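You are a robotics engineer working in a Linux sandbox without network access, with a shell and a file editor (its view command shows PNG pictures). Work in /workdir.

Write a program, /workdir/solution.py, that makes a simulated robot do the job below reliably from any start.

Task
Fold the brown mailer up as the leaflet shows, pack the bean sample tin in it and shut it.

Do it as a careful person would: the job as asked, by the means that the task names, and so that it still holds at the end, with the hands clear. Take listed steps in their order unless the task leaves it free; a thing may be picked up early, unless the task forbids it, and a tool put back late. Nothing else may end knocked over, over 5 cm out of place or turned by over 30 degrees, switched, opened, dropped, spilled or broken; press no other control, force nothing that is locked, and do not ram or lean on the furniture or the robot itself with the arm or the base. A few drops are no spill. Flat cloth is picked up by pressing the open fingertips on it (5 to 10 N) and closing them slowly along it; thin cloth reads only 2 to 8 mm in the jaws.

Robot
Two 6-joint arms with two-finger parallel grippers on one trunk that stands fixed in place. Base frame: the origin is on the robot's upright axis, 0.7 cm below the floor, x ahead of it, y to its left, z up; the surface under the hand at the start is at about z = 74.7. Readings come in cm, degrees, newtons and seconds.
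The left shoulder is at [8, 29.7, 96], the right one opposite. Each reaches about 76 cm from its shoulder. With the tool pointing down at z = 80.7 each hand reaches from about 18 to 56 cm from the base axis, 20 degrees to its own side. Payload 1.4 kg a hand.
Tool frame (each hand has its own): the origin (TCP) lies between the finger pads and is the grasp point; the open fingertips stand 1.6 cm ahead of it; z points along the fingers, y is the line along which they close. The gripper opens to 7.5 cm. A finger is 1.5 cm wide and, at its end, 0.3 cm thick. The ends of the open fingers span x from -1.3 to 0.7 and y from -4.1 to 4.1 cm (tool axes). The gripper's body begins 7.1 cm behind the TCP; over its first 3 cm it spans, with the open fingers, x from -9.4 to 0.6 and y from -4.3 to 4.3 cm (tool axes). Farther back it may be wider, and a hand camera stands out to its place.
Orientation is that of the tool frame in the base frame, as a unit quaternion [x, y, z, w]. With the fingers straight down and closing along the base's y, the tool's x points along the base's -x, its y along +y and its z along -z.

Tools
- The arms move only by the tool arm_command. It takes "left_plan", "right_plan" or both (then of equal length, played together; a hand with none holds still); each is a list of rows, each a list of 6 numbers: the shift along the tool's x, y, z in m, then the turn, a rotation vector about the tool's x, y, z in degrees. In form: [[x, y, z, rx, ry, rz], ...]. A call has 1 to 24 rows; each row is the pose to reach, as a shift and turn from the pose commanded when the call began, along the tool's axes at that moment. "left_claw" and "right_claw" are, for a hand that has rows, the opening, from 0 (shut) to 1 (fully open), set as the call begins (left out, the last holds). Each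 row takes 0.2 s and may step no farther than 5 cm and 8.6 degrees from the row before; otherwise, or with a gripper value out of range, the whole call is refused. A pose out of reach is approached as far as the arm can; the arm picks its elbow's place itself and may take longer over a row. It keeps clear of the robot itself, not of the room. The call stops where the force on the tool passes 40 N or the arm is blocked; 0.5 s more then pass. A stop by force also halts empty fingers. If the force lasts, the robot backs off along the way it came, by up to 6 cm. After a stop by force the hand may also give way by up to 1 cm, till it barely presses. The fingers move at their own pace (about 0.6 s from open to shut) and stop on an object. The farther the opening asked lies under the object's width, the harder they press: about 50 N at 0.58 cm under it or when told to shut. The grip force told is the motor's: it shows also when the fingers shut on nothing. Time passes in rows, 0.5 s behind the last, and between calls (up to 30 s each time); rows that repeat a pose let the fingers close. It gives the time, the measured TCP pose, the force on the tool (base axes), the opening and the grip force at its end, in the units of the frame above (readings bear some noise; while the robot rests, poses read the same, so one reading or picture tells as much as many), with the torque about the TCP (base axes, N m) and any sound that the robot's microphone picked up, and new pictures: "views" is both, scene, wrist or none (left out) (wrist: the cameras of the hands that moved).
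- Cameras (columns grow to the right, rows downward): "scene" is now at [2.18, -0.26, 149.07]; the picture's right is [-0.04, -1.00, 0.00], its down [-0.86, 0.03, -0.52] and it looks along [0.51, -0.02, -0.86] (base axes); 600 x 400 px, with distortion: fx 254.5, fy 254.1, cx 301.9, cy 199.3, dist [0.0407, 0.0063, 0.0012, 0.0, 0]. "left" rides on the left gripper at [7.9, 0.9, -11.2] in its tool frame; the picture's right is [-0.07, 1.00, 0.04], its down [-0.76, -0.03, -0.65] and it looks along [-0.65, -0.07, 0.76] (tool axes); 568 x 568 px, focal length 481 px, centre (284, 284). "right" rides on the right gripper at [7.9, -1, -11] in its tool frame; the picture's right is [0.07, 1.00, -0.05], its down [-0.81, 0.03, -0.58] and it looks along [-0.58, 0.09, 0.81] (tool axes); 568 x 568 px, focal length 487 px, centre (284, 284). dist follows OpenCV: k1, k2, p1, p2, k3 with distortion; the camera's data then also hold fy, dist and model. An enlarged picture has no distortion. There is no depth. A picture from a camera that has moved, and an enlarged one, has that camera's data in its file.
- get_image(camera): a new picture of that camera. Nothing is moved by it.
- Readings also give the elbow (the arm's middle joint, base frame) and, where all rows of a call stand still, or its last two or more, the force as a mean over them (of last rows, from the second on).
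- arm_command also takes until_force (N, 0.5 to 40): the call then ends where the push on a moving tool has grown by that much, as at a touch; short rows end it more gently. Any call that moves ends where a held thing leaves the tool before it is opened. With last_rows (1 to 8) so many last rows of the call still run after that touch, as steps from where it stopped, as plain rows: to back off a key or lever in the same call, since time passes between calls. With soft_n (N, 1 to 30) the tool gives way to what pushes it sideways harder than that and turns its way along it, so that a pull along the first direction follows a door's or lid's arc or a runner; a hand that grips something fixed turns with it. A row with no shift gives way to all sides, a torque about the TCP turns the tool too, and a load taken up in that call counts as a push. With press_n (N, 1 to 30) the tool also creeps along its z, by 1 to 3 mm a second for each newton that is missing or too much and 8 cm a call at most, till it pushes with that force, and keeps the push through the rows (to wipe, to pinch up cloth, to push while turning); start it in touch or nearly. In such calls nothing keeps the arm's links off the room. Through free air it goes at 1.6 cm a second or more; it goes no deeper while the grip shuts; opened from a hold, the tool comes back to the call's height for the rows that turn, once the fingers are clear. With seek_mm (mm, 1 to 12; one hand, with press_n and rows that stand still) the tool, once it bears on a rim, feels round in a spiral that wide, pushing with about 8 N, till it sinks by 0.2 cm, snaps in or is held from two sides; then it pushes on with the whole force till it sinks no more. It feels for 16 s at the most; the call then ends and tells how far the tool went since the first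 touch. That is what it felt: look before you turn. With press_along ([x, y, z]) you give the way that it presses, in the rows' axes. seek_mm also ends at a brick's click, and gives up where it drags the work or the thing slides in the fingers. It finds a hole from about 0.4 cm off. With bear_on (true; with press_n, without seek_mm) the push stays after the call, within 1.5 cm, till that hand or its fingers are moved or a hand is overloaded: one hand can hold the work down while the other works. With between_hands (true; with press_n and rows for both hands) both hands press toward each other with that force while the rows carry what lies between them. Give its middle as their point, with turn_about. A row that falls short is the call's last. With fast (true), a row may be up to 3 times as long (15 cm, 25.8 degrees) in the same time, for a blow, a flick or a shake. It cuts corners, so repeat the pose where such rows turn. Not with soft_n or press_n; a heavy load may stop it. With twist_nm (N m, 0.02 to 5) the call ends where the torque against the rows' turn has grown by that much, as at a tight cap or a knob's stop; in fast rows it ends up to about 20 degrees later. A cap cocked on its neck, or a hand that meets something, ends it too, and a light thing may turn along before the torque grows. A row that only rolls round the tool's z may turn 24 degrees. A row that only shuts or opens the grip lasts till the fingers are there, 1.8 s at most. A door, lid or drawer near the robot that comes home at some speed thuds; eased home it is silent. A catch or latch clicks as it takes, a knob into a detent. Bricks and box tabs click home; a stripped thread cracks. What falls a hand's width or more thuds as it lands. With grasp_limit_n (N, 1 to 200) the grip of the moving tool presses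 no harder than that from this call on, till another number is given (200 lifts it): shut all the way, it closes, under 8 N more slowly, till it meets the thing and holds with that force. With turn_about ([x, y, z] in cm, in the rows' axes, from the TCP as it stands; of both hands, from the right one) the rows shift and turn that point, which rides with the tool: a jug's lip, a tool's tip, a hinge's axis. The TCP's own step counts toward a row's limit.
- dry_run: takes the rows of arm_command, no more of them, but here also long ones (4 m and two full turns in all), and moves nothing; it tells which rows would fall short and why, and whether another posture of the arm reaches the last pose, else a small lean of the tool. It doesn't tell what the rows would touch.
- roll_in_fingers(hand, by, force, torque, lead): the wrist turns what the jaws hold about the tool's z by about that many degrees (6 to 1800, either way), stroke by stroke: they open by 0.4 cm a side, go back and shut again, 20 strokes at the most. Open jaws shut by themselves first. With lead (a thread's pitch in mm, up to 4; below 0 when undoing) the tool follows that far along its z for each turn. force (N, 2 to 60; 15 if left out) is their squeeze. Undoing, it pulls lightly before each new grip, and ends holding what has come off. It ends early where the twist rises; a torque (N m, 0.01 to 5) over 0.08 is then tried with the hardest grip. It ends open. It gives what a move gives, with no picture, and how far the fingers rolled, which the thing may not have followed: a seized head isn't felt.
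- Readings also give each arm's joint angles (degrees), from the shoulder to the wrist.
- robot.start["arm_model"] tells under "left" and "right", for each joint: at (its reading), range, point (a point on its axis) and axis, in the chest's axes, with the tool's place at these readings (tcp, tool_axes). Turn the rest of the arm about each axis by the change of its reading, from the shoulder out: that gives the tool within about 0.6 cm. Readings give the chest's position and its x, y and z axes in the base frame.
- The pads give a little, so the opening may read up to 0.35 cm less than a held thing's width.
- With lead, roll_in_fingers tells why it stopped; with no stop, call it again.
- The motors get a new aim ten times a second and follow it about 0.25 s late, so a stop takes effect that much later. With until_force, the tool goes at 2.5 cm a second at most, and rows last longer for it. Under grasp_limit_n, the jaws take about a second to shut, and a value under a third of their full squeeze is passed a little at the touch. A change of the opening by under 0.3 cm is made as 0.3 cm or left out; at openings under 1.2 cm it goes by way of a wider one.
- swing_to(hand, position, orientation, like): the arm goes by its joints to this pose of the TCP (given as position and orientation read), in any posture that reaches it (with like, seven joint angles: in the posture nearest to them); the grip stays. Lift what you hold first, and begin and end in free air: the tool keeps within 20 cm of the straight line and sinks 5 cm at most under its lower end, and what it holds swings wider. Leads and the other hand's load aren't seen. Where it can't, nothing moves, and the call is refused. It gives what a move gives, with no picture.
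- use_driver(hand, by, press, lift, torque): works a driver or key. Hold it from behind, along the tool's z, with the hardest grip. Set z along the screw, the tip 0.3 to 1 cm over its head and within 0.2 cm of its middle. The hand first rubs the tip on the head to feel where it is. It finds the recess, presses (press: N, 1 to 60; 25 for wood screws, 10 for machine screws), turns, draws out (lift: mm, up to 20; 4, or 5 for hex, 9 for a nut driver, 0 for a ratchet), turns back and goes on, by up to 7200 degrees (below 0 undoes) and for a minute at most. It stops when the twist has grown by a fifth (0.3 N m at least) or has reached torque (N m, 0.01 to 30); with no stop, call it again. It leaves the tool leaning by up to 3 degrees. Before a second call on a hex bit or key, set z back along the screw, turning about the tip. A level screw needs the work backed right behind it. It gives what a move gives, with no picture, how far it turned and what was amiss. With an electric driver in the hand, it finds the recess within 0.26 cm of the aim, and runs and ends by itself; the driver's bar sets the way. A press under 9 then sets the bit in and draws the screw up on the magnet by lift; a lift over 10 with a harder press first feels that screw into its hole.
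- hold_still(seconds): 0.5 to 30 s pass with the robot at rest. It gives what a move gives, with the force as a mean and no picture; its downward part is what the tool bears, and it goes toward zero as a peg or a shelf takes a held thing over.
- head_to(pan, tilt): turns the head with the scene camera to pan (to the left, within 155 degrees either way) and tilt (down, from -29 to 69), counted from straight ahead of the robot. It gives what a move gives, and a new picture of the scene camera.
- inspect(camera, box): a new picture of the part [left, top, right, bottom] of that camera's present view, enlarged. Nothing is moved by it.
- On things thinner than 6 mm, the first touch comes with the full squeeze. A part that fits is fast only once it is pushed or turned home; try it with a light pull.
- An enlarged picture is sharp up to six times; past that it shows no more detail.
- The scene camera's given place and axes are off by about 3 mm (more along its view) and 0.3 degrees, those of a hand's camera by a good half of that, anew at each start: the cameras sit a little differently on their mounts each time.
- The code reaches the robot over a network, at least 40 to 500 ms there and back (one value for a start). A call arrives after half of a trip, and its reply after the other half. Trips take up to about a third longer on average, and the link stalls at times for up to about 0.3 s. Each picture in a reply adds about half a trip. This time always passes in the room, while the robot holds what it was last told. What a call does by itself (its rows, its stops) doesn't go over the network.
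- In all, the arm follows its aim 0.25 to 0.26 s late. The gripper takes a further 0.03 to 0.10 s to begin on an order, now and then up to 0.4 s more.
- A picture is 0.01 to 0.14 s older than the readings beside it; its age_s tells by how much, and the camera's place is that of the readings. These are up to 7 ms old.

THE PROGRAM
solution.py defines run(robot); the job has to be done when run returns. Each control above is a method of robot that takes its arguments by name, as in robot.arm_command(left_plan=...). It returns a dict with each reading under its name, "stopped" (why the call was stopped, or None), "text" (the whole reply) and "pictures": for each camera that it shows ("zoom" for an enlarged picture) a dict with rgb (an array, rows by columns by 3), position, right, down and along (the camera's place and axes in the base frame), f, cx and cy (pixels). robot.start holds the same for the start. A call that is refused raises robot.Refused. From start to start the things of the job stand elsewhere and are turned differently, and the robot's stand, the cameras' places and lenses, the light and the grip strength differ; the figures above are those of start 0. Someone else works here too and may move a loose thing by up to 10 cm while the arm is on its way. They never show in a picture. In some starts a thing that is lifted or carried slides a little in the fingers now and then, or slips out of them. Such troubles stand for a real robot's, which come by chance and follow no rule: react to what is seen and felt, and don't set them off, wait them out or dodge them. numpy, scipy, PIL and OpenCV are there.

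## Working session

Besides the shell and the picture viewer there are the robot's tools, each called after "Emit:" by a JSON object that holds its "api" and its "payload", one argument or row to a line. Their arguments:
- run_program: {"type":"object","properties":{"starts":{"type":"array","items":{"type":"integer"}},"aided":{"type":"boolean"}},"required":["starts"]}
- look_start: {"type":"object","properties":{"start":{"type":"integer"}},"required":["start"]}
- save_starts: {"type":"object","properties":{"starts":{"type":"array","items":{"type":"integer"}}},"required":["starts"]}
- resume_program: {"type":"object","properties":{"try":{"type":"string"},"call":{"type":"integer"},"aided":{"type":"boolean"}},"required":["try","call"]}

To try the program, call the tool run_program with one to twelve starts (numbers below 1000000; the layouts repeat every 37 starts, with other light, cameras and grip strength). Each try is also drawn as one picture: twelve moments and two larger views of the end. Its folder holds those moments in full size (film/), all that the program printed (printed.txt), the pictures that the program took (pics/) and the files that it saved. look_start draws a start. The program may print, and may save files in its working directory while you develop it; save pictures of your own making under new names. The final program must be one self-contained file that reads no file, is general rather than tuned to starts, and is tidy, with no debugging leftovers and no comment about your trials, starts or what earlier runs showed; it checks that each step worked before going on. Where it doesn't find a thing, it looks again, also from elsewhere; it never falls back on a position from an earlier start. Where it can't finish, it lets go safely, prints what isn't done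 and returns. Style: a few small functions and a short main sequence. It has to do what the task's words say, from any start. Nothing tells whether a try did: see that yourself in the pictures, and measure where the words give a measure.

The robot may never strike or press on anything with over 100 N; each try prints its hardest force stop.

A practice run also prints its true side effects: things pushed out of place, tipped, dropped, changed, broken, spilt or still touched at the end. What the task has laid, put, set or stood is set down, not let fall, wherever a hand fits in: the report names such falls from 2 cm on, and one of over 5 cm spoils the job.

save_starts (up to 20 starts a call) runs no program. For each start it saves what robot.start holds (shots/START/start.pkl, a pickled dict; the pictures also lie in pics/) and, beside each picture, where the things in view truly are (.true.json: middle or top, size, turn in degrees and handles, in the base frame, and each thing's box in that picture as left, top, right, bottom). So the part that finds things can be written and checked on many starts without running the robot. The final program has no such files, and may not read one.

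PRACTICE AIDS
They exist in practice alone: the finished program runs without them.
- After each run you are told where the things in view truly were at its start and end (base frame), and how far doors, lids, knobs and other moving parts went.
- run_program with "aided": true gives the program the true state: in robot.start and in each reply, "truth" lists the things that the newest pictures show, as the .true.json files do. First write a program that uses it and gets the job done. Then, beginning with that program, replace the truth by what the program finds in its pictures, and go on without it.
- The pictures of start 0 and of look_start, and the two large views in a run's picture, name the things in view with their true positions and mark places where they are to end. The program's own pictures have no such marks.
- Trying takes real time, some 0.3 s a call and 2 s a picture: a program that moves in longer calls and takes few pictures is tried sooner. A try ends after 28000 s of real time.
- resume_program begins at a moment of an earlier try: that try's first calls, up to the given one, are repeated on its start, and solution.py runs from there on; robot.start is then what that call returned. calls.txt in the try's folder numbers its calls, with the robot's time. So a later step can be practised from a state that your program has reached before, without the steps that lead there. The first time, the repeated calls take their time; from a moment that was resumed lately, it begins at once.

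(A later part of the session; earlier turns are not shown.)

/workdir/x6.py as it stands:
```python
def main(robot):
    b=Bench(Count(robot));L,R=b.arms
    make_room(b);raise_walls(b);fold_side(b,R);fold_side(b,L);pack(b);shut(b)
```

Emit:
{"api": "run_program", "payload": {
  "starts": [2,5,13],
  "aided": true
}}

```text
start 2: the program ran to its end; ended at 433 s after 137 calls; force stops 0; side effects: none; picture: runs/066_start2/film.png
truly, at the start (base frame, cm): brown mailer middle [27.5, 22.9, 74.2], turned -75.0 degrees; bean sample tin middle [63.4, 22.1, 75.8], turned 79.0 degrees; brown mailer inside top [27.9, 23.0, 74.4], turned -75.0 degrees; brown mailer right inner wall middle [33.0, 2.7, 74.2], turned to 0.0 degrees (shut 90.0, open 0.0); brown mailer right wall top middle [32.1, 6.0, 74.2], turned to 0.0 degrees (shut 90.0, open 0.0); brown mailer right front ear middle [21.7, 7.4, 74.2], turned to -0.0 degrees (shut 90.0, open 0.0); brown mailer right outer wall middle [31.2, 9.4, 74.2], turned to 0.0 degrees (shut 90.0, open 0.0); brown mailer left outer wall middle [23.9, 36.4, 74.2], turned to 0.0 degrees (shut 90.0, open 0.0); brown mailer left back ear middle [33.3, 38.5, 74.2], turned to 0.0 degrees (shut 90.0, open 0.0); brown mailer left wall top middle [22.9, 39.8, 74.2], turned to 0.0 degrees (shut 90.0, open 0.0); brown mailer left inner wall middle [22.0, 43.1, 74.2], turned to 0.0 degrees (shut 90.0, open 0.0); brown mailer right back ear middle [40.4, 12.4, 74.2], turned to 0.0 degrees (shut 90.0, open 0.0); brown mailer front wall middle [18.1, 20.3, 74.2], turned to 0.0 degrees (shut 90.0, open 0.0); brown mailer left lid wing middle [43.3, 39.7, 74.2], turned to 0.0 degrees (shut 90.0, open 0.0); brown mailer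 back wall middle [37.0, 25.5, 74.2], turned to -0.0 degrees (shut 90.0, open 0.0); brown mailer lid middle [46.3, 28.0, 74.2], turned to -0.0 degrees (shut 90.0, open 0.0)
truly, at the end (base frame, cm): brown mailer middle [40.7, 15.0, 74.3], turned -87.0 degrees; bean sample tin middle [67.4, -13.9, 75.8], turned 76.0 degrees; brown mailer inside top [41.1, 15.0, 74.4], turned -87.0 degrees; leaflet middle [43.8, 64.9, 87.4], turned -28.0 degrees; brown mailer left inner wall middle [39.7, 35.9, 74.3], turned to -0.0 degrees (shut 90.0, open 0.0); brown mailer left front ear middle [30.4, 28.0, 74.3], turned to 0.0 degrees (shut 90.0, open 0.0); brown mailer left wall top middle [39.8, 32.5, 74.3], turned to 0.2 degrees (shut 90.0, open 0.0)
truly, parts that move: brown mailer right inner wall turns from 90 (shut) to 0 (open) degrees: 0 at the start, 0 to 0 on the way, -0 at the end; brown mailer right wall top turns from 90 (shut) to 0 (open) degrees: 0 at the start, 0 to 0.3 on the way, 0.3 at the end; brown mailer right front ear turns from 90 (shut) to 0 (open) degrees: -0 at the start, -0 to -0 on the way, 0 at the end; brown mailer right outer wall turns from 90 (shut) to 0 (open) degrees: 0 at the start, 0 to 0 on the way, -0 at the end; brown mailer left outer wall turns from 90 (shut) to 0 (open) degrees: 0 at the start, 0 to 0 on the way, 0 at the end; brown mailer left back ear turns from 90 (shut) to 0 (open) degrees: 0 at the start, 0 to 0 on the way, 0 at the end; brown mailer left wall top turns from 90 (shut) to 0 (open) degrees: 0 at the start, 0 to 0.2 on the way, 0.2 at the end; brown mailer left inner wall turns from 90 (shut) to 0 (open) degrees: 0 at the start, 0 to 0 on the way, -0 at the end
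EXC Failed('could not turn the blank to face the robot') [('main', 1733), ('make_room', 1570), ('ensure', 1552)]
END 323s

start 5: the program ran to its end; ended at 472 s after 156 calls; force stops 0; side effects: none; picture: runs/066_start5/film.png
truly, at the start (base frame, cm): brown mailer middle [30.5, 7.9, 73.7], turned -46.0 degrees; bean sample tin middle [61.6, -13.5, 75.2], turned -175.0 degrees; brown mailer inside top [30.7, 8.2, 73.8], turned -46.0 degrees; brown mailer left back ear middle [28.1, 24.4, 73.7], turned to 0.0 degrees (shut 90.0, open 0.0); brown mailer left outer wall middle [20.8, 18.0, 73.7], turned to 0.0 degrees (shut 90.0, open 0.0); brown mailer back wall middle [37.5, 14.7, 73.7], turned to -0.0 degrees (shut 90.0, open 0.0); brown mailer left wall top middle [18.4, 20.6, 73.7], turned to 0.0 degrees (shut 90.0, open 0.0); brown mailer left inner wall middle [16.0, 23.0, 73.7], turned to 0.0 degrees (shut 90.0, open 0.0); brown mailer left lid wing middle [36.3, 30.2, 73.7], turned to 0.0 degrees (shut 90.0, open 0.0); brown mailer lid middle [44.5, 21.4, 73.7], turned to -0.0 degrees (shut 90.0, open 0.0); brown mailer front wall middle [23.4, 1.2, 73.7], turned to 0.0 degrees (shut 90.0, open 0.0); brown mailer right back ear middle [46.8, 4.9, 73.7], turned to 0.0 degrees (shut 90.0, open 0.0); brown mailer right outer wall middle [40.1, -2.2, 73.7], turned to 0.0 degrees (shut 90.0, open 0.0); brown mailer tuck flap middle [51.2, 27.8, 73.7], turned to -0.0 degrees (shut 90.0, open 0.0); brown mailer right lid wing middle [53.0, 12.8, 73.7], turned to 0.0 degrees (shut 90.0, open 0.0); brown mailer right wall top middle [42.5, -4.7, 73.7], turned to 0.0 degrees (shut 90.0, open 0.0)
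truly, at the end (base frame, cm): brown mailer middle [41.0, -1.6, 73.7], turned -85.0 degrees; bean sample tin middle [58.3, -26.9, 75.2], turned -177.0 degrees; brown mailer inside top [41.4, -1.6, 73.8], turned -85.0 degrees
truly, parts that move: brown mailer left back ear turns from 90 (shut) to 0 (open) degrees: 0 at the start, 0 to 0 on the way, 0 at the end; brown mailer left outer wall turns from 90 (shut) to 0 (open) degrees: 0 at the start, 0 to 0 on the way, 0 at the end; brown mailer back wall turns from 90 (shut) to 0 (open) degrees: -0 at the start, -0 to -0 on the way, -0 at the end; brown mailer left wall top turns from 90 (shut) to 0 (open) degrees: 0 at the start, 0 to 0.1 on the way, 0.1 at the end; brown mailer left inner wall turns from 90 (shut) to 0 (open) degrees: 0 at the start, 0 to 0 on the way, -0 at the end; brown mailer left lid wing turns from 90 (shut) to 0 (open) degrees: 0 at the start, 0 to 0.1 on the way, 0.1 at the end; brown mailer lid turns from 90 (shut) to 0 (open) degrees: -0 at the start, -0 to -0 on the way, 0 at the end; brown mailer front wall turns from 90 (shut) to 0 (open) degrees: 0 at the start, 0 to 0 on the way, 0 at the end
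EXC Failed('could not turn the blank to face the robot') [('main', 1733), ('make_room', 1570), ('ensure', 1552)]
END 348s

start 13: the program ran to its end; ended at 759 s after 271 calls; force stops 0; side effects: none; picture: runs/066_start13/film.png
truly, at the start (base frame, cm): brown mailer middle [37.8, 7.5, 74.4], turned -59.0 degrees; bean sample tin middle [61.8, -21.2, 75.9], turned -91.0 degrees; brown mailer inside top [38.2, 7.7, 74.5], turned -59.0 degrees; brown mailer left outer wall middle [30.6, 19.5, 74.4], turned to 0.0 degrees (shut 90.0, open 0.0); brown mailer left front ear middle [22.6, 14.1, 74.4], turned to -0.0 degrees (shut 90.0, open 0.0); brown mailer left wall top middle [28.8, 22.5, 74.4], turned to 0.0 degrees (shut 90.0, open 0.0); brown mailer front wall middle [29.4, 2.5, 74.4], turned to 0.0 degrees (shut 90.0, open 0.0); brown mailer left inner wall middle [27.0, 25.4, 74.4], turned to 0.0 degrees (shut 90.0, open 0.0); brown mailer left back ear middle [39.1, 24.0, 74.4], turned to 0.0 degrees (shut 90.0, open 0.0); brown mailer back wall middle [46.2, 12.6, 74.4], turned to -0.0 degrees (shut 90.0, open 0.0); brown mailer right outer wall middle [45.1, -4.5, 74.4], turned to 0.0 degrees (shut 90.0, open 0.0); brown mailer left lid wing middle [48.4, 28.0, 74.4], turned to 0.0 degrees (shut 90.0, open 0.0); brown mailer right front ear middle [36.5, -9.0, 74.4], turned to -0.0 degrees (shut 90.0, open 0.0); brown mailer lid middle [54.5, 17.5, 74.4], turned to -0.0 degrees (shut 90.0, open 0.0); brown mailer right back ear middle [53.1, 1.0, 74.4], turned to 0.0 degrees (shut 90.0, open 0.0); brown mailer right wall top middle [46.9, -7.5, 74.4], turned to 0.0 degrees (shut 90.0, open 0.0)
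truly, at the end (base frame, cm): brown mailer middle [39.8, 1.3, 74.4], turned -88.0 degrees; bean sample tin middle [49.9, -31.9, 75.9], turned -92.0 degrees; brown mailer inside top [40.2, 1.3, 74.5], turned -88.0 degrees
truly, parts that move: brown mailer left outer wall turns from 90 (shut) to 0 (open) degrees: 0 at the start, 0 to 0 on the way, 0 at the end; brown mailer left front ear turns from 90 (shut) to 0 (open) degrees: -0 at the start, -0 to 38.5 on the way, 15.2 at the end; brown mailer left wall top turns from 90 (shut) to 0 (open) degrees: 0 at the start, 0 to 0.2 on the way, 0.1 at the end; brown mailer front wall turns from 90 (shut) to 0 (open) degrees: 0 at the start, 0 to 0 on the way, 0 at the end; brown mailer left inner wall turns from 90 (shut) to 0 (open) degrees: 0 at the start, 0 to 0 on the way, -0 at the end; brown mailer left back ear turns from 90 (shut) to 0 (open) degrees: 0 at the start, 0 to 0.1 on the way, 0.1 at the end; brown mailer back wall turns from 90 (shut) to 0 (open) degrees: -0 at the start, -0 to -0 on the way, -0 at the end; brown mailer right outer wall turns from 90 (shut) to 0 (open) degrees: 0 at the start, 0 to 0 on the way, 0 at the end
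Trying to fold the front: the left hand was stopped on its way
Trying to fold the front: the left hand was stopped on its way
Trying to fold the front: the left hand was stopped on its way
EXC Failed('could not fold the front') [('main', 1733), ('raise_walls', 1582), ('fold', 1556), ('ensure', 1552)]
END 572s
```

```bash
cd /workdir && ls && wc -l m*.py xd.py x6.py && cat m1_geom.py m2_motion.py
```

```text
dev.py
dl.py
fake.py
lay.pkl
lay2.pkl
lg.py
lib1.py
m1_geom.py
m2_motion.py
m3_model.py
m4_vision.py
m4_wision.py
m5_bench.py
m6_skills.py
m6_tidy.py
m7_steps.py
m8_shut.py
m9_main.py
mk
mo.py
model0.py
mont.py
old
pics
rec.pkl
runs
sh.py
shots
solution.py
start0
t1.py
t2.py
tv.py
x1.py
x2.py
x3.py
x4.py
x5.py
x6.py
xd.py
  147 m1_geom.py
  151 m2_motion.py
  127 m3_model.py
  214 m4_vision.py
   89 m4_wision.py
  138 m5_bench.py
  243 m6_skills.py
   97 m6_tidy.py
  204 m7_steps.py
   95 m8_shut.py
  121 m9_main.py
    8 mo.py
   27 model0.py
   17 mont.py
  104 xd.py
    3 x6.py
 1785 total
"""Fold the brown mailer as its leaflet shows, pack the bean sample tin and shut it.

Lengths are in cm, angles in degrees, forces in N. A hand's position is that of its fingertips.
The mailer's own axes: U to its right, V towards its lid, Z up, from the table under its middle.
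"""
import re
from collections import namedtuple
from itertools import product

import cv2
import numpy as np
from scipy.ndimage import map_coordinates
from scipy.optimize import least_squares
from scipy.spatial import ConvexHull
from scipy.spatial.distance import cdist
from scipy.spatial.transform import Rotation

U, V, Z = np.eye(3)
NIL, NOTHING = np.zeros(3), np.zeros((0, 4))
Pose = namedtuple('Pose', 'p R force', defaults=[NIL])


class Failed(Exception):
    """A step could not be done."""


# ---------------------------------------------------------------- geometry

def sin(a):
    return np.sin(np.radians(a))


def cos(a):
    return np.cos(np.radians(a))


def atan(y, x):
    return np.degrees(np.arctan2(y, x))


def norm(v):
    return np.linalg.norm(v, axis=-1)


def unit(v):
    return np.asarray(v, float) / norm(v)[..., None]


def turn(vector):
    return cv2.Rodrigues(np.radians(np.asarray(vector, float)))[0]


def turn_of(R):
    return Rotation.from_matrix(R).as_rotvec(degrees=True)


def axes(z, x):
    """The orientation with this z axis whose x axis is nearest to x."""
    z = unit(z)
    y = unit(np.cross(z, x))
    return np.column_stack([np.cross(y, z), y, z])


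def between(a, b, count):
    """So many even steps from pose a to pose b, without a itself."""
    swing = turn_of(a.R.T @ b.R)
    return [Pose(a.p + k * (b.p - a.p), a.R @ turn(k * swing), a.force + k * (b.force - a.force))
            for k in np.arange(1, count + 1) / count]


def step_count(a, b, shift, angle):
    return int(max(norm(b.p - a.p) / shift, norm(turn_of(a.R.T @ b.R)) / angle, norm(b.force - a.force) / 4)) + 1


# ---------------------------------------------------------------- the arms

UPPER_ARM, FOREARM, WRIST, ELBOW_BEND = 26.4, 25.22, 7.39, 14.1
TOOL = np.array([4.4, 0, 18.4])
TCP_TO_TIP = 1.6
MOUNT_FRONT, MOUNT_TOP, MOUNT_SHADOW = 15.5, 89.3, 22
JOINT_LOW = np.array([-148, -88, 2, -88, 2, -118])
JOINT_HIGH = np.array([173, 118, 175, 88, 178, 118])


def shoulder(side):
    return np.array([6, 30 * side, 96.])


def inverse(side, p, R):
    """Joint angles for a pose, and how far they are from the nearest limit."""
    d = p - R @ TOOL - shoulder(side)
    heading = atan(d[1], d[0])
    out, across, _ = turn(heading * Z).T
    pitch = atan(R[:, 2] @ out, R[2, 2]) % 360
    yaw = np.degrees(np.arcsin(np.clip(R[:, 2] @ across, -1, 1)))
    r, h = d @ out - 2 - WRIST * sin(pitch), d[2] - WRIST * cos(pitch)
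    fold = (r * r + h * h - UPPER_ARM ** 2 - FOREARM ** 2) / (2 * UPPER_ARM * FOREARM)
    elbow = np.degrees(np.arccos(np.clip(fold, -1, 1)))
    lift = atan(r, h) - atan(FOREARM * sin(elbow), UPPER_ARM + FOREARM * cos(elbow))
    x = cos(pitch) * out - sin(pitch) * Z
    q = np.array([-side * heading, lift, elbow + ELBOW_BEND, pitch - lift - elbow - ELBOW_BEND,
                  90 + side * yaw, side * atan(x @ R[:, 1], x @ R[:, 0])])
    return q, min(*(q - JOINT_LOW), *(JOINT_HIGH - q), 5 * (UPPER_ARM + FOREARM - np.hypot(r, h)))


def forward(side, q):
    """Position and orientation at these joint angles, with the joints' places and axes."""
    out, across, _ = turn(-side * q[0] * Z).T
    pitch = q[1:4].sum()
    slopes = np.array([90, q[1], q[1] + q[2] - ELBOW_BEND, pitch, pitch + 90])[:, None]
    links = sin(slopes) * out + cos(slopes) * Z
    places = shoulder(side) + np.cumsum([NIL, *links[:4] * [[2], [UPPER_ARM], [FOREARM], [WRIST]], NIL], 0)
    R = np.column_stack([links[4], across, links[3]]) @ turn(side * (90 - q[4]) * U) @ turn(-side * q[5] * Z)
    return (places[-1] + R @ TOOL, R, places,
            np.array([-side * Z, across, across, across, -side * links[4], -side * R[:, 2]]))


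def hand_balls(gap):
    """Balls (x, y, z, radius) that make up a gripper and its camera, in the hand's axes."""
    finger = [(0, .15, .5, .5), (0, .3, 1.5, .6), (-1.3, .3, 1.5, .6), *((x, .45, 3, .75) for x in (-.1, -1.5, -2.8)),
              *((x, 1, 5, 1.1) for x in (-.5, -2.5, -4.6)), *((x, 1.4, 7, 1.5) for x in (-.8, -3.2, -5.6, -8))]
    return np.array([(x, s * (gap / 2 + y), -back, r) for s in (1, -1) for x, y, back, r in finger]
                    + [(x, y, -9.1, 1.9) for x in (-1, -4.4, -7.8) for y in (-3, 0, 3)]
                    + [(-4.4, 0, -back, 3.1) for back in (12, 15, 18.4)]
                    + [(1, 0, -13.5, 1.3), (4, 0, -13.5, 1.3), (7.9, 0, -12.7, 2.5)])


SHUT_HAND = hand_balls(0)


def arm_balls(side, q, gap):
    p, R, places, spins = forward(side, q)
    hand = SHUT_HAND.copy()
    hand[:26, 1] += np.sign(hand[:26, 1]) * gap / 2
    hand[:, :3] = p + hand[:, :3] @ R.T
    limb = [*np.linspace(places[2], places[3], 6), places[4] + 5.5 * side * spins[4]]
    return np.vstack([hand, np.column_stack([limb, [6.5, 5, 4.5, 4.5, 4.5, 4.5, 3.8]])])


def ball_gap(some, others):
    return (cdist(some[:, :3], others[:, :3]) - some[:, 3:] - others[:, 3]).min(initial=99)



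def mount_gap(balls):
    x, _, z, r = balls.T
    return min(np.hypot(np.maximum(x - MOUNT_FRONT, 0), np.maximum(z - MOUNT_TOP, 0)) - r) - 1.5

STIFFNESS = np.radians([80, 80, 80, 10, 10, 10]) * 100
FRICTION = np.array([.42, 1.65, 1.0, 1.4, 1.1, 1.0])
PLAY, FLEX = np.array([.16, .1, 0, .15, .22, .33]), .06
USUAL_ERRORS = -.45 * np.isin(np.arange(24), (8, 9))
ERROR_SPREAD = np.repeat([2.5, 2.5, .3, .3, .6, .2, .15, .2], 3)
MID_JOINTS = np.array([25, 35, 75, 65, 90, 0])


class Arm:
    """One soft arm: where it truly is, and what to command so that it gets to a pose."""

    def __init__(self, name, side, reading):
        self.name, self.side = name, side
        self.errors, self.friction, self.sag = USUAL_ERRORS, FRICTION, np.zeros(6)
        self.load, self.views, self.unsure = NOTHING, [], False
        self.take(reading)
        self.command = self.read
        self.goal = self.pose()

    def take(self, reading):
        R = Rotation.from_quat(reading[self.name + '_orientation']).as_matrix()
        self.read = Pose(reading[self.name + '_position'] + TCP_TO_TIP * R[:, 2], R)
        self.gap = reading[self.name + '_finger_gap']
        self.q = inverse(self.side, *self.read[:2])[0]

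    def dead_band(self, q):
        return self.friction * [1, np.clip(.6 + .65 * sin(q[1]), .5, 1.3), 1, 1, 1, 1]

    def lag(self):
        return inverse(self.side, *self.command[:2])[0] - self.q + self.sag

    def link_angles(self):
        free = np.clip(self.lag(), -FRICTION, FRICTION)
        return self.q - PLAY * free / FRICTION - FLEX * (self.lag() - free)

    def corrected(self, q, errors):
        """The true pose at these angles; errors are joint zeros, joint gains, the shoulder's shift and tilt."""
        p, R = forward(self.side, q + errors[:6] + errors[6:12] * (q - MID_JOINTS) / 50)[:2]
        tilt = turn(errors[15:18])
        return Pose(tilt @ (p - shoulder(self.side)) + shoulder(self.side) + errors[12:15], tilt @ R)

    def pose(self):
        return self.corrected(self.link_angles(), self.errors)

    def angles_for(self, pose):
        back, root = turn(-self.errors[15:18]), shoulder(self.side)
        q, margin = inverse(self.side, back @ (pose.p - self.errors[12:15] - root) + root, back @ pose.R)
        return q - self.errors[:6] - self.errors[6:12] * (q - MID_JOINTS) / 50, margin

    def balls(self, pose, gap=None):
        load = np.column_stack([pose.p + self.load[:, :3] @ pose.R.T, self.load[:, 3]])
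        return np.vstack([arm_balls(self.side, inverse(self.side, *pose[:2])[0], self.gap if gap is None else gap), load])

    def body(self):
        """The arm's balls where it is and where it is told to be."""
        return np.vstack([self.balls(self.pose()), self.balls(self.command)])

    def learn_friction(self, rests):
        """Fit each joint's friction and sag to how far it trailed its command at these rests."""
        bands = np.array([self.dead_band(q) * np.sign(lag) * (abs(lag) > .4 * self.dead_band(q)) for q, lag in rests])
        lags = np.array([lag for _, lag in rests]) * (bands != 0)
        terms = [np.column_stack([band, band != 0]) for band in bands.T]
        scale, bias = np.transpose([np.linalg.solve(A.T @ A + np.eye(2), A.T @ extra)
                                    for A, extra in zip(terms, (lags - bands).T)])
        self.friction, self.sag = self.friction * (1 + scale), self.sag - bias

    def strain(self, q, force):
        p, _, places, spins = forward(self.side, q)
        return np.cross(spins, p - places) @ force / STIFFNESS

    def commands(self, path):
        """Poses to command along a path: each joint leads by its friction and by the force wanted."""
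        last, way, found = None, np.zeros(6), []
        for pose in path:
            q = self.angles_for(pose)[0]
            strain = self.strain(q, pose.force)
            q = q + FLEX * strain
            way, last = way if last is None else np.clip(.7 * way + (q - last) / .08, -1, 1), q
            lead = way * self.dead_band(q) + strain
            found.append(Pose(*forward(self.side, q + lead + PLAY * np.clip(lead / FRICTION, -1, 1) - self.sag)[:2],
                              pose.force))
        return found

    def rows(self, commands):
        p, R, _ = self.command
        return [[*((R.T @ (c.p - TCP_TO_TIP * c.R[:, 2] - p) + TCP_TO_TIP * Z) / 100).tolist(),
                 *turn_of(R.T @ c.R).tolist()] for c in commands]


def in_rows(aims):
    """The aims for one or both arms after the first, with steps between them no longer than a row may be."""
    rows = aims[:1]
    for aim in aims[1:]:
        count = max(step_count(a, b, 4.6, 8.4) for a, b in zip(rows[-1], aim))
        rows += zip(*(between(a, b, count) for a, b in zip(rows[-1], aim)))
    return rows[1:]


class Rig:
    """The robot with both arms."""

    def __init__(self, robot):
        self.robot = robot
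        self.arms = self.left, self.right = Arm('left', 1, robot.start), Arm('right', -1, robot.start)
        self.reply = robot.start

    def take(self, reply):
        self.reply = reply
        for arm in self.arms:
            arm.take(reply)
        return reply

    def move(self, ways, step=2.5, gap=None, **options):
        """Lead each arm of ways through its poses, in step with the other. False if they were stopped."""
        paths = {arm: [arm.goal if arm.goal.force.any() else arm.pose()] for arm in ways}
        for k in range(max(map(len, ways.values()))):
            goals = {arm: way[min(k, len(way) - 1)] for arm, way in ways.items()}
            count = max(step_count(paths[arm][-1], goals[arm], step, 2 + 1.5 * step) for arm in ways)
            for arm in ways:
                paths[arm] += between(paths[arm][-1], goals[arm], count)
                arm.goal = goals[arm]
        for path in paths.values():
            path.insert(-1, between(*path[-2:], 4)[2])
        aims = list(zip(*(arm.commands(paths[arm])[1:] for arm in ways)))
        if gap is not None:
            options[next(iter(ways)).name + '_claw'] = min(1., gap / 7.5)
        while aims:
            aims = in_rows([[arm.command for arm in ways]] + aims)
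            if self.send(dict(zip(ways, zip(*aims[:24]))), options):
                aims = aims[24:]
            elif (slip := re.search(r'row (\d+).*left the tool', self.reply['text'])) and not any(len(arm.load) for arm in ways):
                aims = aims[int(slip[1]) - 1:]
            else:
                return False
        return True

    def send(self, commands, options):
        plans = {arm.name + '_plan': arm.rows(poses) for arm, poses in commands.items()}
        reply = self.take(self.robot.arm_command(**plans, **options))
        done = not reply['stopped'] and 'out of reach' not in reply['text']
        for arm, poses in commands.items():
            arm.command, arm.unsure = poses[-1] if done else arm.read, arm.unsure or not done
        return done

    def swing(self, arm, pose):
        """Go to a pose in free air by the joints; after it the commanded pose is known for sure."""
        self.take(self.robot.swing_to(hand=arm.name, position=(pose.p - TCP_TO_TIP * pose.R[:, 2]).tolist(),
                                      orientation=Rotation.from_matrix(pose.R).as_quat().tolist()))
        arm.command, arm.goal, arm.unsure = pose, arm.pose(), False
```

```bash
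cd /workdir && cat m3_model.py m4_vision.py
```

```text
# ---------------------------------------------------------------- the mailer

TABLE_GUESS = 74.2
TIN, LABEL = (12.5, 5.5, 3.4), (4.4, 7.5)
CARD = .3
HALF_WIDTH, HALF_DEPTH, WALL = 10.85, 6.65, 6.25
Panel = namedtuple('Panel', 'parent hinge out corners')


def make_panels():
    """Each panel of the flat blank: its parent, a point of its crease, the way it extends, its corners."""
    def both(half):
        return half + [(-u, v) for u, v in half[::-1]]

    ear = [(10.5, 6.95), (16.3, 6.95), (16.65, 7.3), (16.65, 11.15), (14.2, 12.48), (10.5, 12.73)]
    table = {
        'base': (None, NIL, NIL, both([(10.85, -6.65), (10.85, 6.65)])),
        'front': ('base', 6.65, -V, both([(.4, -11.93), (.85, -12.28), (1.05, -12.9), (10.5, -12.9), (10.5, -6.65)])),
        'back': ('base', 6.65, V, both([(10.5, 6.65), (10.5, 12.9)])),
        'lid': ('back', 12.9, V, both([(9.7, 12.9), (9.7, 25.85)])),
        'tuck': ('lid', 25.85, V, both([(9.25, 25.85), (9.25, 29.3), (9.08, 30.2), (8.58, 30.93), (7.85, 31.43),
                                        (6.95, 31.6)]))}
    for side, s in (('right ', 1), ('left ', -1)):
        for name, (parent, crease, corners) in {
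            'outer': ('base', 10.85, [(10.85, -6.65), (11.3, -6.8), (17.1, -6.8), (17.1, 6.8), (11.3, 6.8),
                                      (10.85, 6.65)]),
            'top': (side + 'outer', 17.1, [(17.1, -6.4), (17.8, -6.4), (17.8, 6.4), (17.1, 6.4)]),
            'inner': (side + 'top', 17.8, [(u, v) for v, u in both([(6.4, 17.8), (6.08, 23.85), (4.75, 23.85),
                                                                    (4.5, 24.15), (2.45, 24.15), (2.2, 23.85)])]),
            'back ear': ('back', 10.5, ear),
            'front ear': ('front', 10.5, [(u, -v) for u, v in ear]),
            'wing': ('lid', 9.7, [(9.7, 13.2), (10.6, 13.36), (11.5, 13.85), (12.4, 14.62), (13.3, 15.72),
                                  (14.2, 17.1), (15.05, 18.7), (15.05, 23.35), (9.7, 25.25)])}.items():
            table[side + name] = (parent, crease, s * U, [(s * u, v) for u, v in corners])
    return {name: Panel(parent, crease * out + CARD / 2 * Z, out, np.array([(u, v, CARD / 2) for u, v in corners]))
            for name, (parent, crease, out, corners) in table.items()}


def rim_points(corners):
    return np.vstack([np.linspace(a, b, int(norm(b - a)) + 1, endpoint=False)
                      for a, b in zip(corners, np.roll(corners, -1, 0))])


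def cover(corners):
    """Points spread over a panel and along its rim."""
    inside = [(u, v, CARD / 2) for u, v in product(np.arange(-24, 32, 1.2), repeat=2)
              if cv2.pointPolygonTest(np.float32(corners[:, :2]), (u, v), True) > .5]
    return np.array([*rim_points(corners), *inside])


PANELS = make_panels()
RIMS = {name: ConvexHull(panel.corners[:, :2]).equations for name, panel in PANELS.items()}
COVER = {name: cover(panel.corners) for name, panel in PANELS.items()}


def family(name):
    """A panel and all that hangs on it."""
    return [name] + [kin for child in PANELS if PANELS[child].parent == name for kin in family(child)]


class Mailer:
    """Where the mailer lies (x, y, the table's z, yaw) and how far each crease is folded."""

    def __init__(self, place, folds=None):
        self.place, self.folds = np.array(place, float), dict(folds or dict.fromkeys(PANELS, 0.))

    def world(self, points):
        return self.place[:3] + points @ turn(self.place[3] * Z).T

    def local(self, points):
        return (points - self.place[:3]) @ turn(self.place[3] * Z)

    def hand(self, pose):
        R = turn(self.place[3] * Z)
        return Pose(self.world(pose.p), R @ pose.R, R @ pose.force)

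    def folded(self, name, points):
        """Where points of a panel of the flat blank are now, in the mailer's axes."""
        while name != 'base':
            panel = PANELS[name]
            points = panel.hinge + (points - panel.hinge) @ turn(self.folds[name] * np.cross(panel.out, Z)).T
            name = panel.parent
        return points

    def frames(self):
        """How each panel is turned and shifted from its place in the flat blank."""
        found = {'base': (np.eye(3), NIL)}
        for name, (parent, hinge, out, _) in list(PANELS.items())[1:]:
            R, t = found[parent]
            turned = R @ turn(self.folds[name] * (out[1] * U - out[0] * V))
            found[name] = turned, t + (R - turned) @ hinge
        return map(np.array, zip(*found.values()))

    def bent(self, name, angle):
        return Mailer(self.place, {**self.folds, name: angle})

    def ways(self, name):
        """The way a panel extends now, and the way it goes when it is folded further."""
        root, out, up = self.folded(name, np.array([NIL, PANELS[name].out, Z]))
        return out - root, up - root

    def angle_of(self, name, point):
        """How far a panel would have to be folded to pass through this point."""
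        out, up = self.bent(name, 0).ways(name)
        arm = point - self.folded(name, PANELS[name].hinge)
        return (atan(arm @ up, arm @ out) + 90) % 360 - 90

    def swept(self, name, top):
        return np.vstack([self.bent(name, angle).balls(family(name)) for angle in np.arange(top, self.folds[name], -12)])

    def balls(self, names=PANELS):
        points = np.vstack([self.folded(name, COVER[name]) for name in names])
        points = self.world(points[points[:, 2] > CARD])
        return np.column_stack([points, np.full(len(points), CARD)])


    def footprint(self):
        points = self.world(np.vstack([self.folded(name, COVER[name][::2]) for name in PANELS]) * (U + V) + TIN[2] / 2 * Z)
        return np.column_stack([points, np.full(len(points), CARD)])


def tin_balls(place):
    if place is None:
        return NOTHING
    points = np.array(list(product(np.linspace(-4.8, 4.8, 5), (-1.3, 1.3), [TIN[2] / 2])))
    return np.column_stack([place[:3] + points @ turn(place[3] * Z).T, np.full(len(points), 2.)])

# ---------------------------------------------------------------- seeing

def camera_axes(pic):
    return np.column_stack([pic['right'], pic['down'], pic['along']])


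def project(pic, points):
    x, y, z = np.moveaxis((points - pic['position']) @ camera_axes(pic), -1, 0)
    x, y = x / np.maximum(z, .1), y / np.maximum(z, .1)
    k1, k2, p1, p2, k3 = pic.get('dist', np.zeros(5))
    r = x * x + y * y
    radial = 1 + r * (k1 + r * (k2 + r * k3))
    return np.stack([pic['f'] * (x * radial + 2 * p1 * x * y + p2 * (r + 2 * x * x)) + pic['cx'] - .5,
                     pic.get('fy', pic['f']) * (y * radial + 2 * p2 * x * y + p1 * (r + 2 * y * y)) + pic['cy'] - .5], -1)


def sample(image, pixels):
    return map_coordinates(image, np.moveaxis(pixels[..., ::-1], -1, 0), order=1, mode='nearest')


def blur(image, sigma):
    return cv2.GaussianBlur(np.asarray(image, np.float32), (0, 0), sigma)


def redness(rgb):
    rgb = blur(rgb, 1.2) + 4
    return np.log(rgb[..., 0] / rgb[..., 1])


def signed_distance(mask):
    """Distance in pixels from the mask's border, negative inside."""
    outside, inside = (cv2.distanceTransform(m.astype(np.uint8), cv2.DIST_L2, 0) for m in (~mask, mask))
    return np.where(mask, .5 - inside, outside - .5)


def make_blank_map():
    numbers = np.zeros((2000, 2000), np.uint8)
    for number, panel in enumerate(PANELS.values(), 1):
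        cv2.fillPoly(numbers, [np.int32((panel.corners[:, :2] + 40) * 25 * 16)], number, shift=4)
    return numbers


BLANK_MAP = make_blank_map()
BLANK_FIELD = signed_distance(BLANK_MAP > 0) / 25 + .02


def blank_distance(points):
    """How far points in the mailer's axes lie outside the flat blank's outline."""
    return sample(BLANK_FIELD, (points[..., :2] + 40) * 25)


def outline_rays(pic):
    """Rays, in the camera's axes, along the border between brown card and green table."""
    red = redness(pic['rgb'])
    down, across = np.gradient(blur(red, 1.2))
    rows, columns = np.nonzero(cv2.Canny(np.int16(across * 1e4), np.int16(down * 1e4), 250, 400, L2gradient=True))
    pixels = np.column_stack([columns, rows])
    way = unit(np.column_stack([across[rows, columns], down[rows, columns]]))
    profile = sample(red, pixels + np.arange(-6, 7)[:, None, None] * way)
    low, high = profile[:2].mean(0), profile[-2:].mean(0)
    step = (high - low) * (high > .04) * (low > -.55)
    clean = step > max(.25, .8 * np.percentile(np.r_[step, 0], 85))
    shift = (.5 - (profile[2:-2] - low)[:, clean] / (high - low)[clean]).sum(0)
    pixels = (pixels[clean] + shift[:, None] * way[clean])[::3]
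    return np.column_stack([pixels + .5 - [pic['cx'], pic['cy']], np.full(len(pixels), pic['f'])])


def outline_misfit(mailer, eye, rays):
    eye, rays = mailer.local(eye), rays @ turn(mailer.place[3] * Z)
    slopes = rays / np.minimum(rays[:, 2:], -1)
    return np.minimum(*(blank_distance(eye + (z - eye[2]) * slopes) for z in (0, CARD)))


def fit(misfit, start, spread, scales, usual=None):
    """Robust least squares, from coarse to fine, with a weak pull towards the usual values."""
    usual, found = start if usual is None else usual, start
    for scale in scales:
        def cost(x):
            e = misfit(x) / scale
            return np.r_[.3 * e / np.hypot(1, e), (x - usual) / spread]
        found = least_squares(lambda t: cost(found + (t - 1) * spread), np.ones(len(start)), diff_step=.001,
                              max_nfev=12, ftol=1e-3).x * spread - spread + found
    return found


PLAN_STEP = .5
PLAN = np.stack(np.meshgrid(np.arange(0, 100, PLAN_STEP), np.arange(-65, 85, PLAN_STEP), [0.]), -1)[:, :, 0]


def from_above(pic, height):
    """The picture redrawn as a plan of the level at this height."""
    return cv2.remap(pic['rgb'], np.float32(project(pic, PLAN + height * Z)), None, cv2.INTER_LINEAR)


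def best_match(plan, weights, reach, yaws):
    """Where and how turned a pattern of weights fits a plan best: the match, x, y and the yaw."""
    count = int(reach / PLAN_STEP)
    grid = np.stack(np.meshgrid(*[np.arange(-count, count + 1) * PLAN_STEP] * 2, [0.]), -1)[:, :, 0]
    plan, found = np.pad(np.float32(plan), count, mode='edge'), []
    for yaw in yaws:
        high, low = weights(grid @ turn(yaw * Z))
        pattern = np.float32(high / high.sum() - low / low.sum())
        _, match, _, (column, row) = cv2.minMaxLoc(cv2.matchTemplate(plan, pattern, cv2.TM_CCORR))
        found.append((match, *PLAN[row, column, :2], yaw))
    return max(found)


def spot_blank(pic, table):
    """The rough place of the flat blank in a wide picture, or None."""
    def weights(points):
        return blank_distance(points) < 0, abs(blank_distance(points) - 2) < 2
    plan = np.clip(redness(from_above(pic, table)), -.2, .2)
    match, x, y, yaw = best_match(plan, weights, 37, range(-225, 135, 5))
    return [x, y, table, yaw] if match > .13 else None


def spot_tin(pic, table):
    """The rough place of the tin in a wide picture, by its pale label on the dark teal lid, or None."""
    def weights(points):
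        along, across = abs(points[..., 0]), abs(points[..., 1])
        return (along < 3.3) & (across < 1.8), (abs(along - 5.1) < .8) & (across < 2.2)
    plan = blur(from_above(pic, table + TIN[2]), .6) + 4
    match, x, y, yaw = best_match(np.clip(np.log(plan[..., 0] / plan[..., 1]), -.9, -.1), weights, 7, range(0, 180, 10))
    return np.array([x, y, table, yaw]) if match > .25 else None


def fit_tin(pic, place):
    """The tin's exact place from its label in a close picture, or None."""
    grid = np.stack(np.meshgrid(*[np.arange(-100, 101) / 10] * 2, [TIN[2]]), -1)[:, :, 0] + place[:3]
    red = sample(blur(pic['rgb'][..., 0], 1), project(pic, grid))
    pale = np.uint8(red > .6 * np.percentile(red[80:121, 80:121], 80))
    pale = cv2.morphologyEx(pale, cv2.MORPH_OPEN, np.ones((3, 3)))
    for contour in cv2.findContours(pale, cv2.RETR_LIST, cv2.CHAIN_APPROX_SIMPLE)[0]:
        middle, sides, yaw = cv2.minAreaRect(contour)
        if norm(np.sort(sides) / 10 - LABEL) < .8:
            return np.array([*grid[0, 0, :2] + np.array(middle) / 10, place[2], yaw + 90 * (sides[1] > sides[0])])
    return None


def map_table(pic, mailer):
    """The table's front and right edges (inward normals and offsets), and balls that fence off the leaflet."""
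    red = redness(from_above(pic, mailer.place[2]))
    distance = blank_distance(mailer.local(PLAN))
    table, card = np.percentile(red[abs(distance - 4) < 2], 40), np.median(red[distance < -1])
    green = cv2.morphologyEx(np.uint8(red < .75 * table + .25 * card), cv2.MORPH_OPEN, np.ones((7, 7)))
    _, labels = cv2.connectedComponents(green | np.uint8(distance < 2))
    top = (labels == np.median(labels[distance < 0])) & (green > 0)
    points = PLAN[top]

    def support(way):
        return np.sum((points @ way < (points @ way).min() + 1) & (points[:, 0] > MOUNT_SHADOW + 2))
    inward = max((turn(angle * Z) @ U for angle in np.arange(-35, 80, .5)), key=support)
    offset = (points @ inward).min() - .5
    normals = np.column_stack([inward, np.cross(Z, inward)])
    strange = np.uint8(~top & (distance > 2) & (PLAN @ inward > offset + 35) & (PLAN[..., 0] > MOUNT_SHADOW))
    strange = cv2.morphologyEx(strange, cv2.MORPH_OPEN, cv2.getStructuringElement(cv2.MORPH_ELLIPSE, (17, 17)))
    rim = PLAN[abs(signed_distance(strange > 0) + 6) < .5][::3]
    fence = [np.column_stack([rim + .5 * h * unit(rim) + (mailer.place[2] + h) * Z, np.full(len(rim), 3.2)])
             for h in range(1, 27, 5)]
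    return (normals, (points @ normals).min(0) - .5), np.vstack(fence)


def fit_blank(pic, place, height_spread):
    rays = outline_rays(pic) @ camera_axes(pic).T

    def misfit(x):
        return outline_misfit(Mailer(x[:4]), pic['position'], rays) - x[4]
    found = fit(misfit, np.r_[place, 0], np.array([5, 5, height_spread, 15, .05]), (1.5, .5, .15))
    return found[:4], np.sum(abs(misfit(found)) < .2)


def take_view(arm, mailer, pic):
    """What is needed of a hand camera's picture: the joint angles, and the eye and rays in the hand's axes."""
    p, R, _ = arm.read
    return arm.link_angles(), R.T @ (pic['position'] - p), outline_rays(pic) @ camera_axes(pic).T @ R, mailer


def camera_mount(arm, q, errors):
    p, R, _ = arm.corrected(q, errors)
    return Pose(p + R @ errors[18:21], R @ turn(errors[21:]))


def true_picture(arm, pic):
    """A hand camera's picture with the camera's place as calibrated."""
    p, R, _ = camera_mount(arm, arm.link_angles(), arm.errors)
    R = R @ arm.read.R.T
    return {**pic, 'position': p + R @ (pic['position'] - arm.read.p), **{way: R @ pic[way] for way in ('right', 'down', 'along')}}


def locate_hand(arm, view, scales):
    """The pose of the camera's mount at which the flat blank looks as in this view, or None."""
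    q, eye, rays, mailer = view
    p, R, _ = camera_mount(arm, q, arm.errors)
    rays = rays[abs(outline_misfit(mailer, p + R @ eye, rays @ R.T)) < 2.5 * scales[0]]

    def misfit(x):
        return outline_misfit(mailer, p + x[:3] + turn(x[3:]) @ R @ eye, rays @ (turn(x[3:]) @ R).T)
    found = fit(misfit, np.zeros(6), np.repeat([.7, 2.5], 3), scales)
    if np.sum(abs(misfit(found)) < .1) < max(80, .6 * len(rays)):
        return None
    return Pose(p + found[:3], turn(found[3:]) @ R)


def fit_arm(arm):
    """Fit the arm's errors to its views of the flat blank. Gives the number of views that agree."""
    def misfit(errors):
        pairs = [(camera_mount(arm, q, errors), pose) for q, pose in seen if pose is not None]
        return np.ravel([[a.p - b.p, turn_of(a.R @ b.R.T) / 4] for a, b in pairs])
    for scales in ((1.6, .6, .2, .06), (.5, .2, .06)):
        seen = [(view[0], locate_hand(arm, view, scales)) for view in arm.views]
        arm.errors = fit(misfit, arm.errors, 12 * ERROR_SPREAD, (1, .3), USUAL_ERRORS)
    return np.sum(norm(misfit(arm.errors).reshape(-1, 6)) < .5)
```

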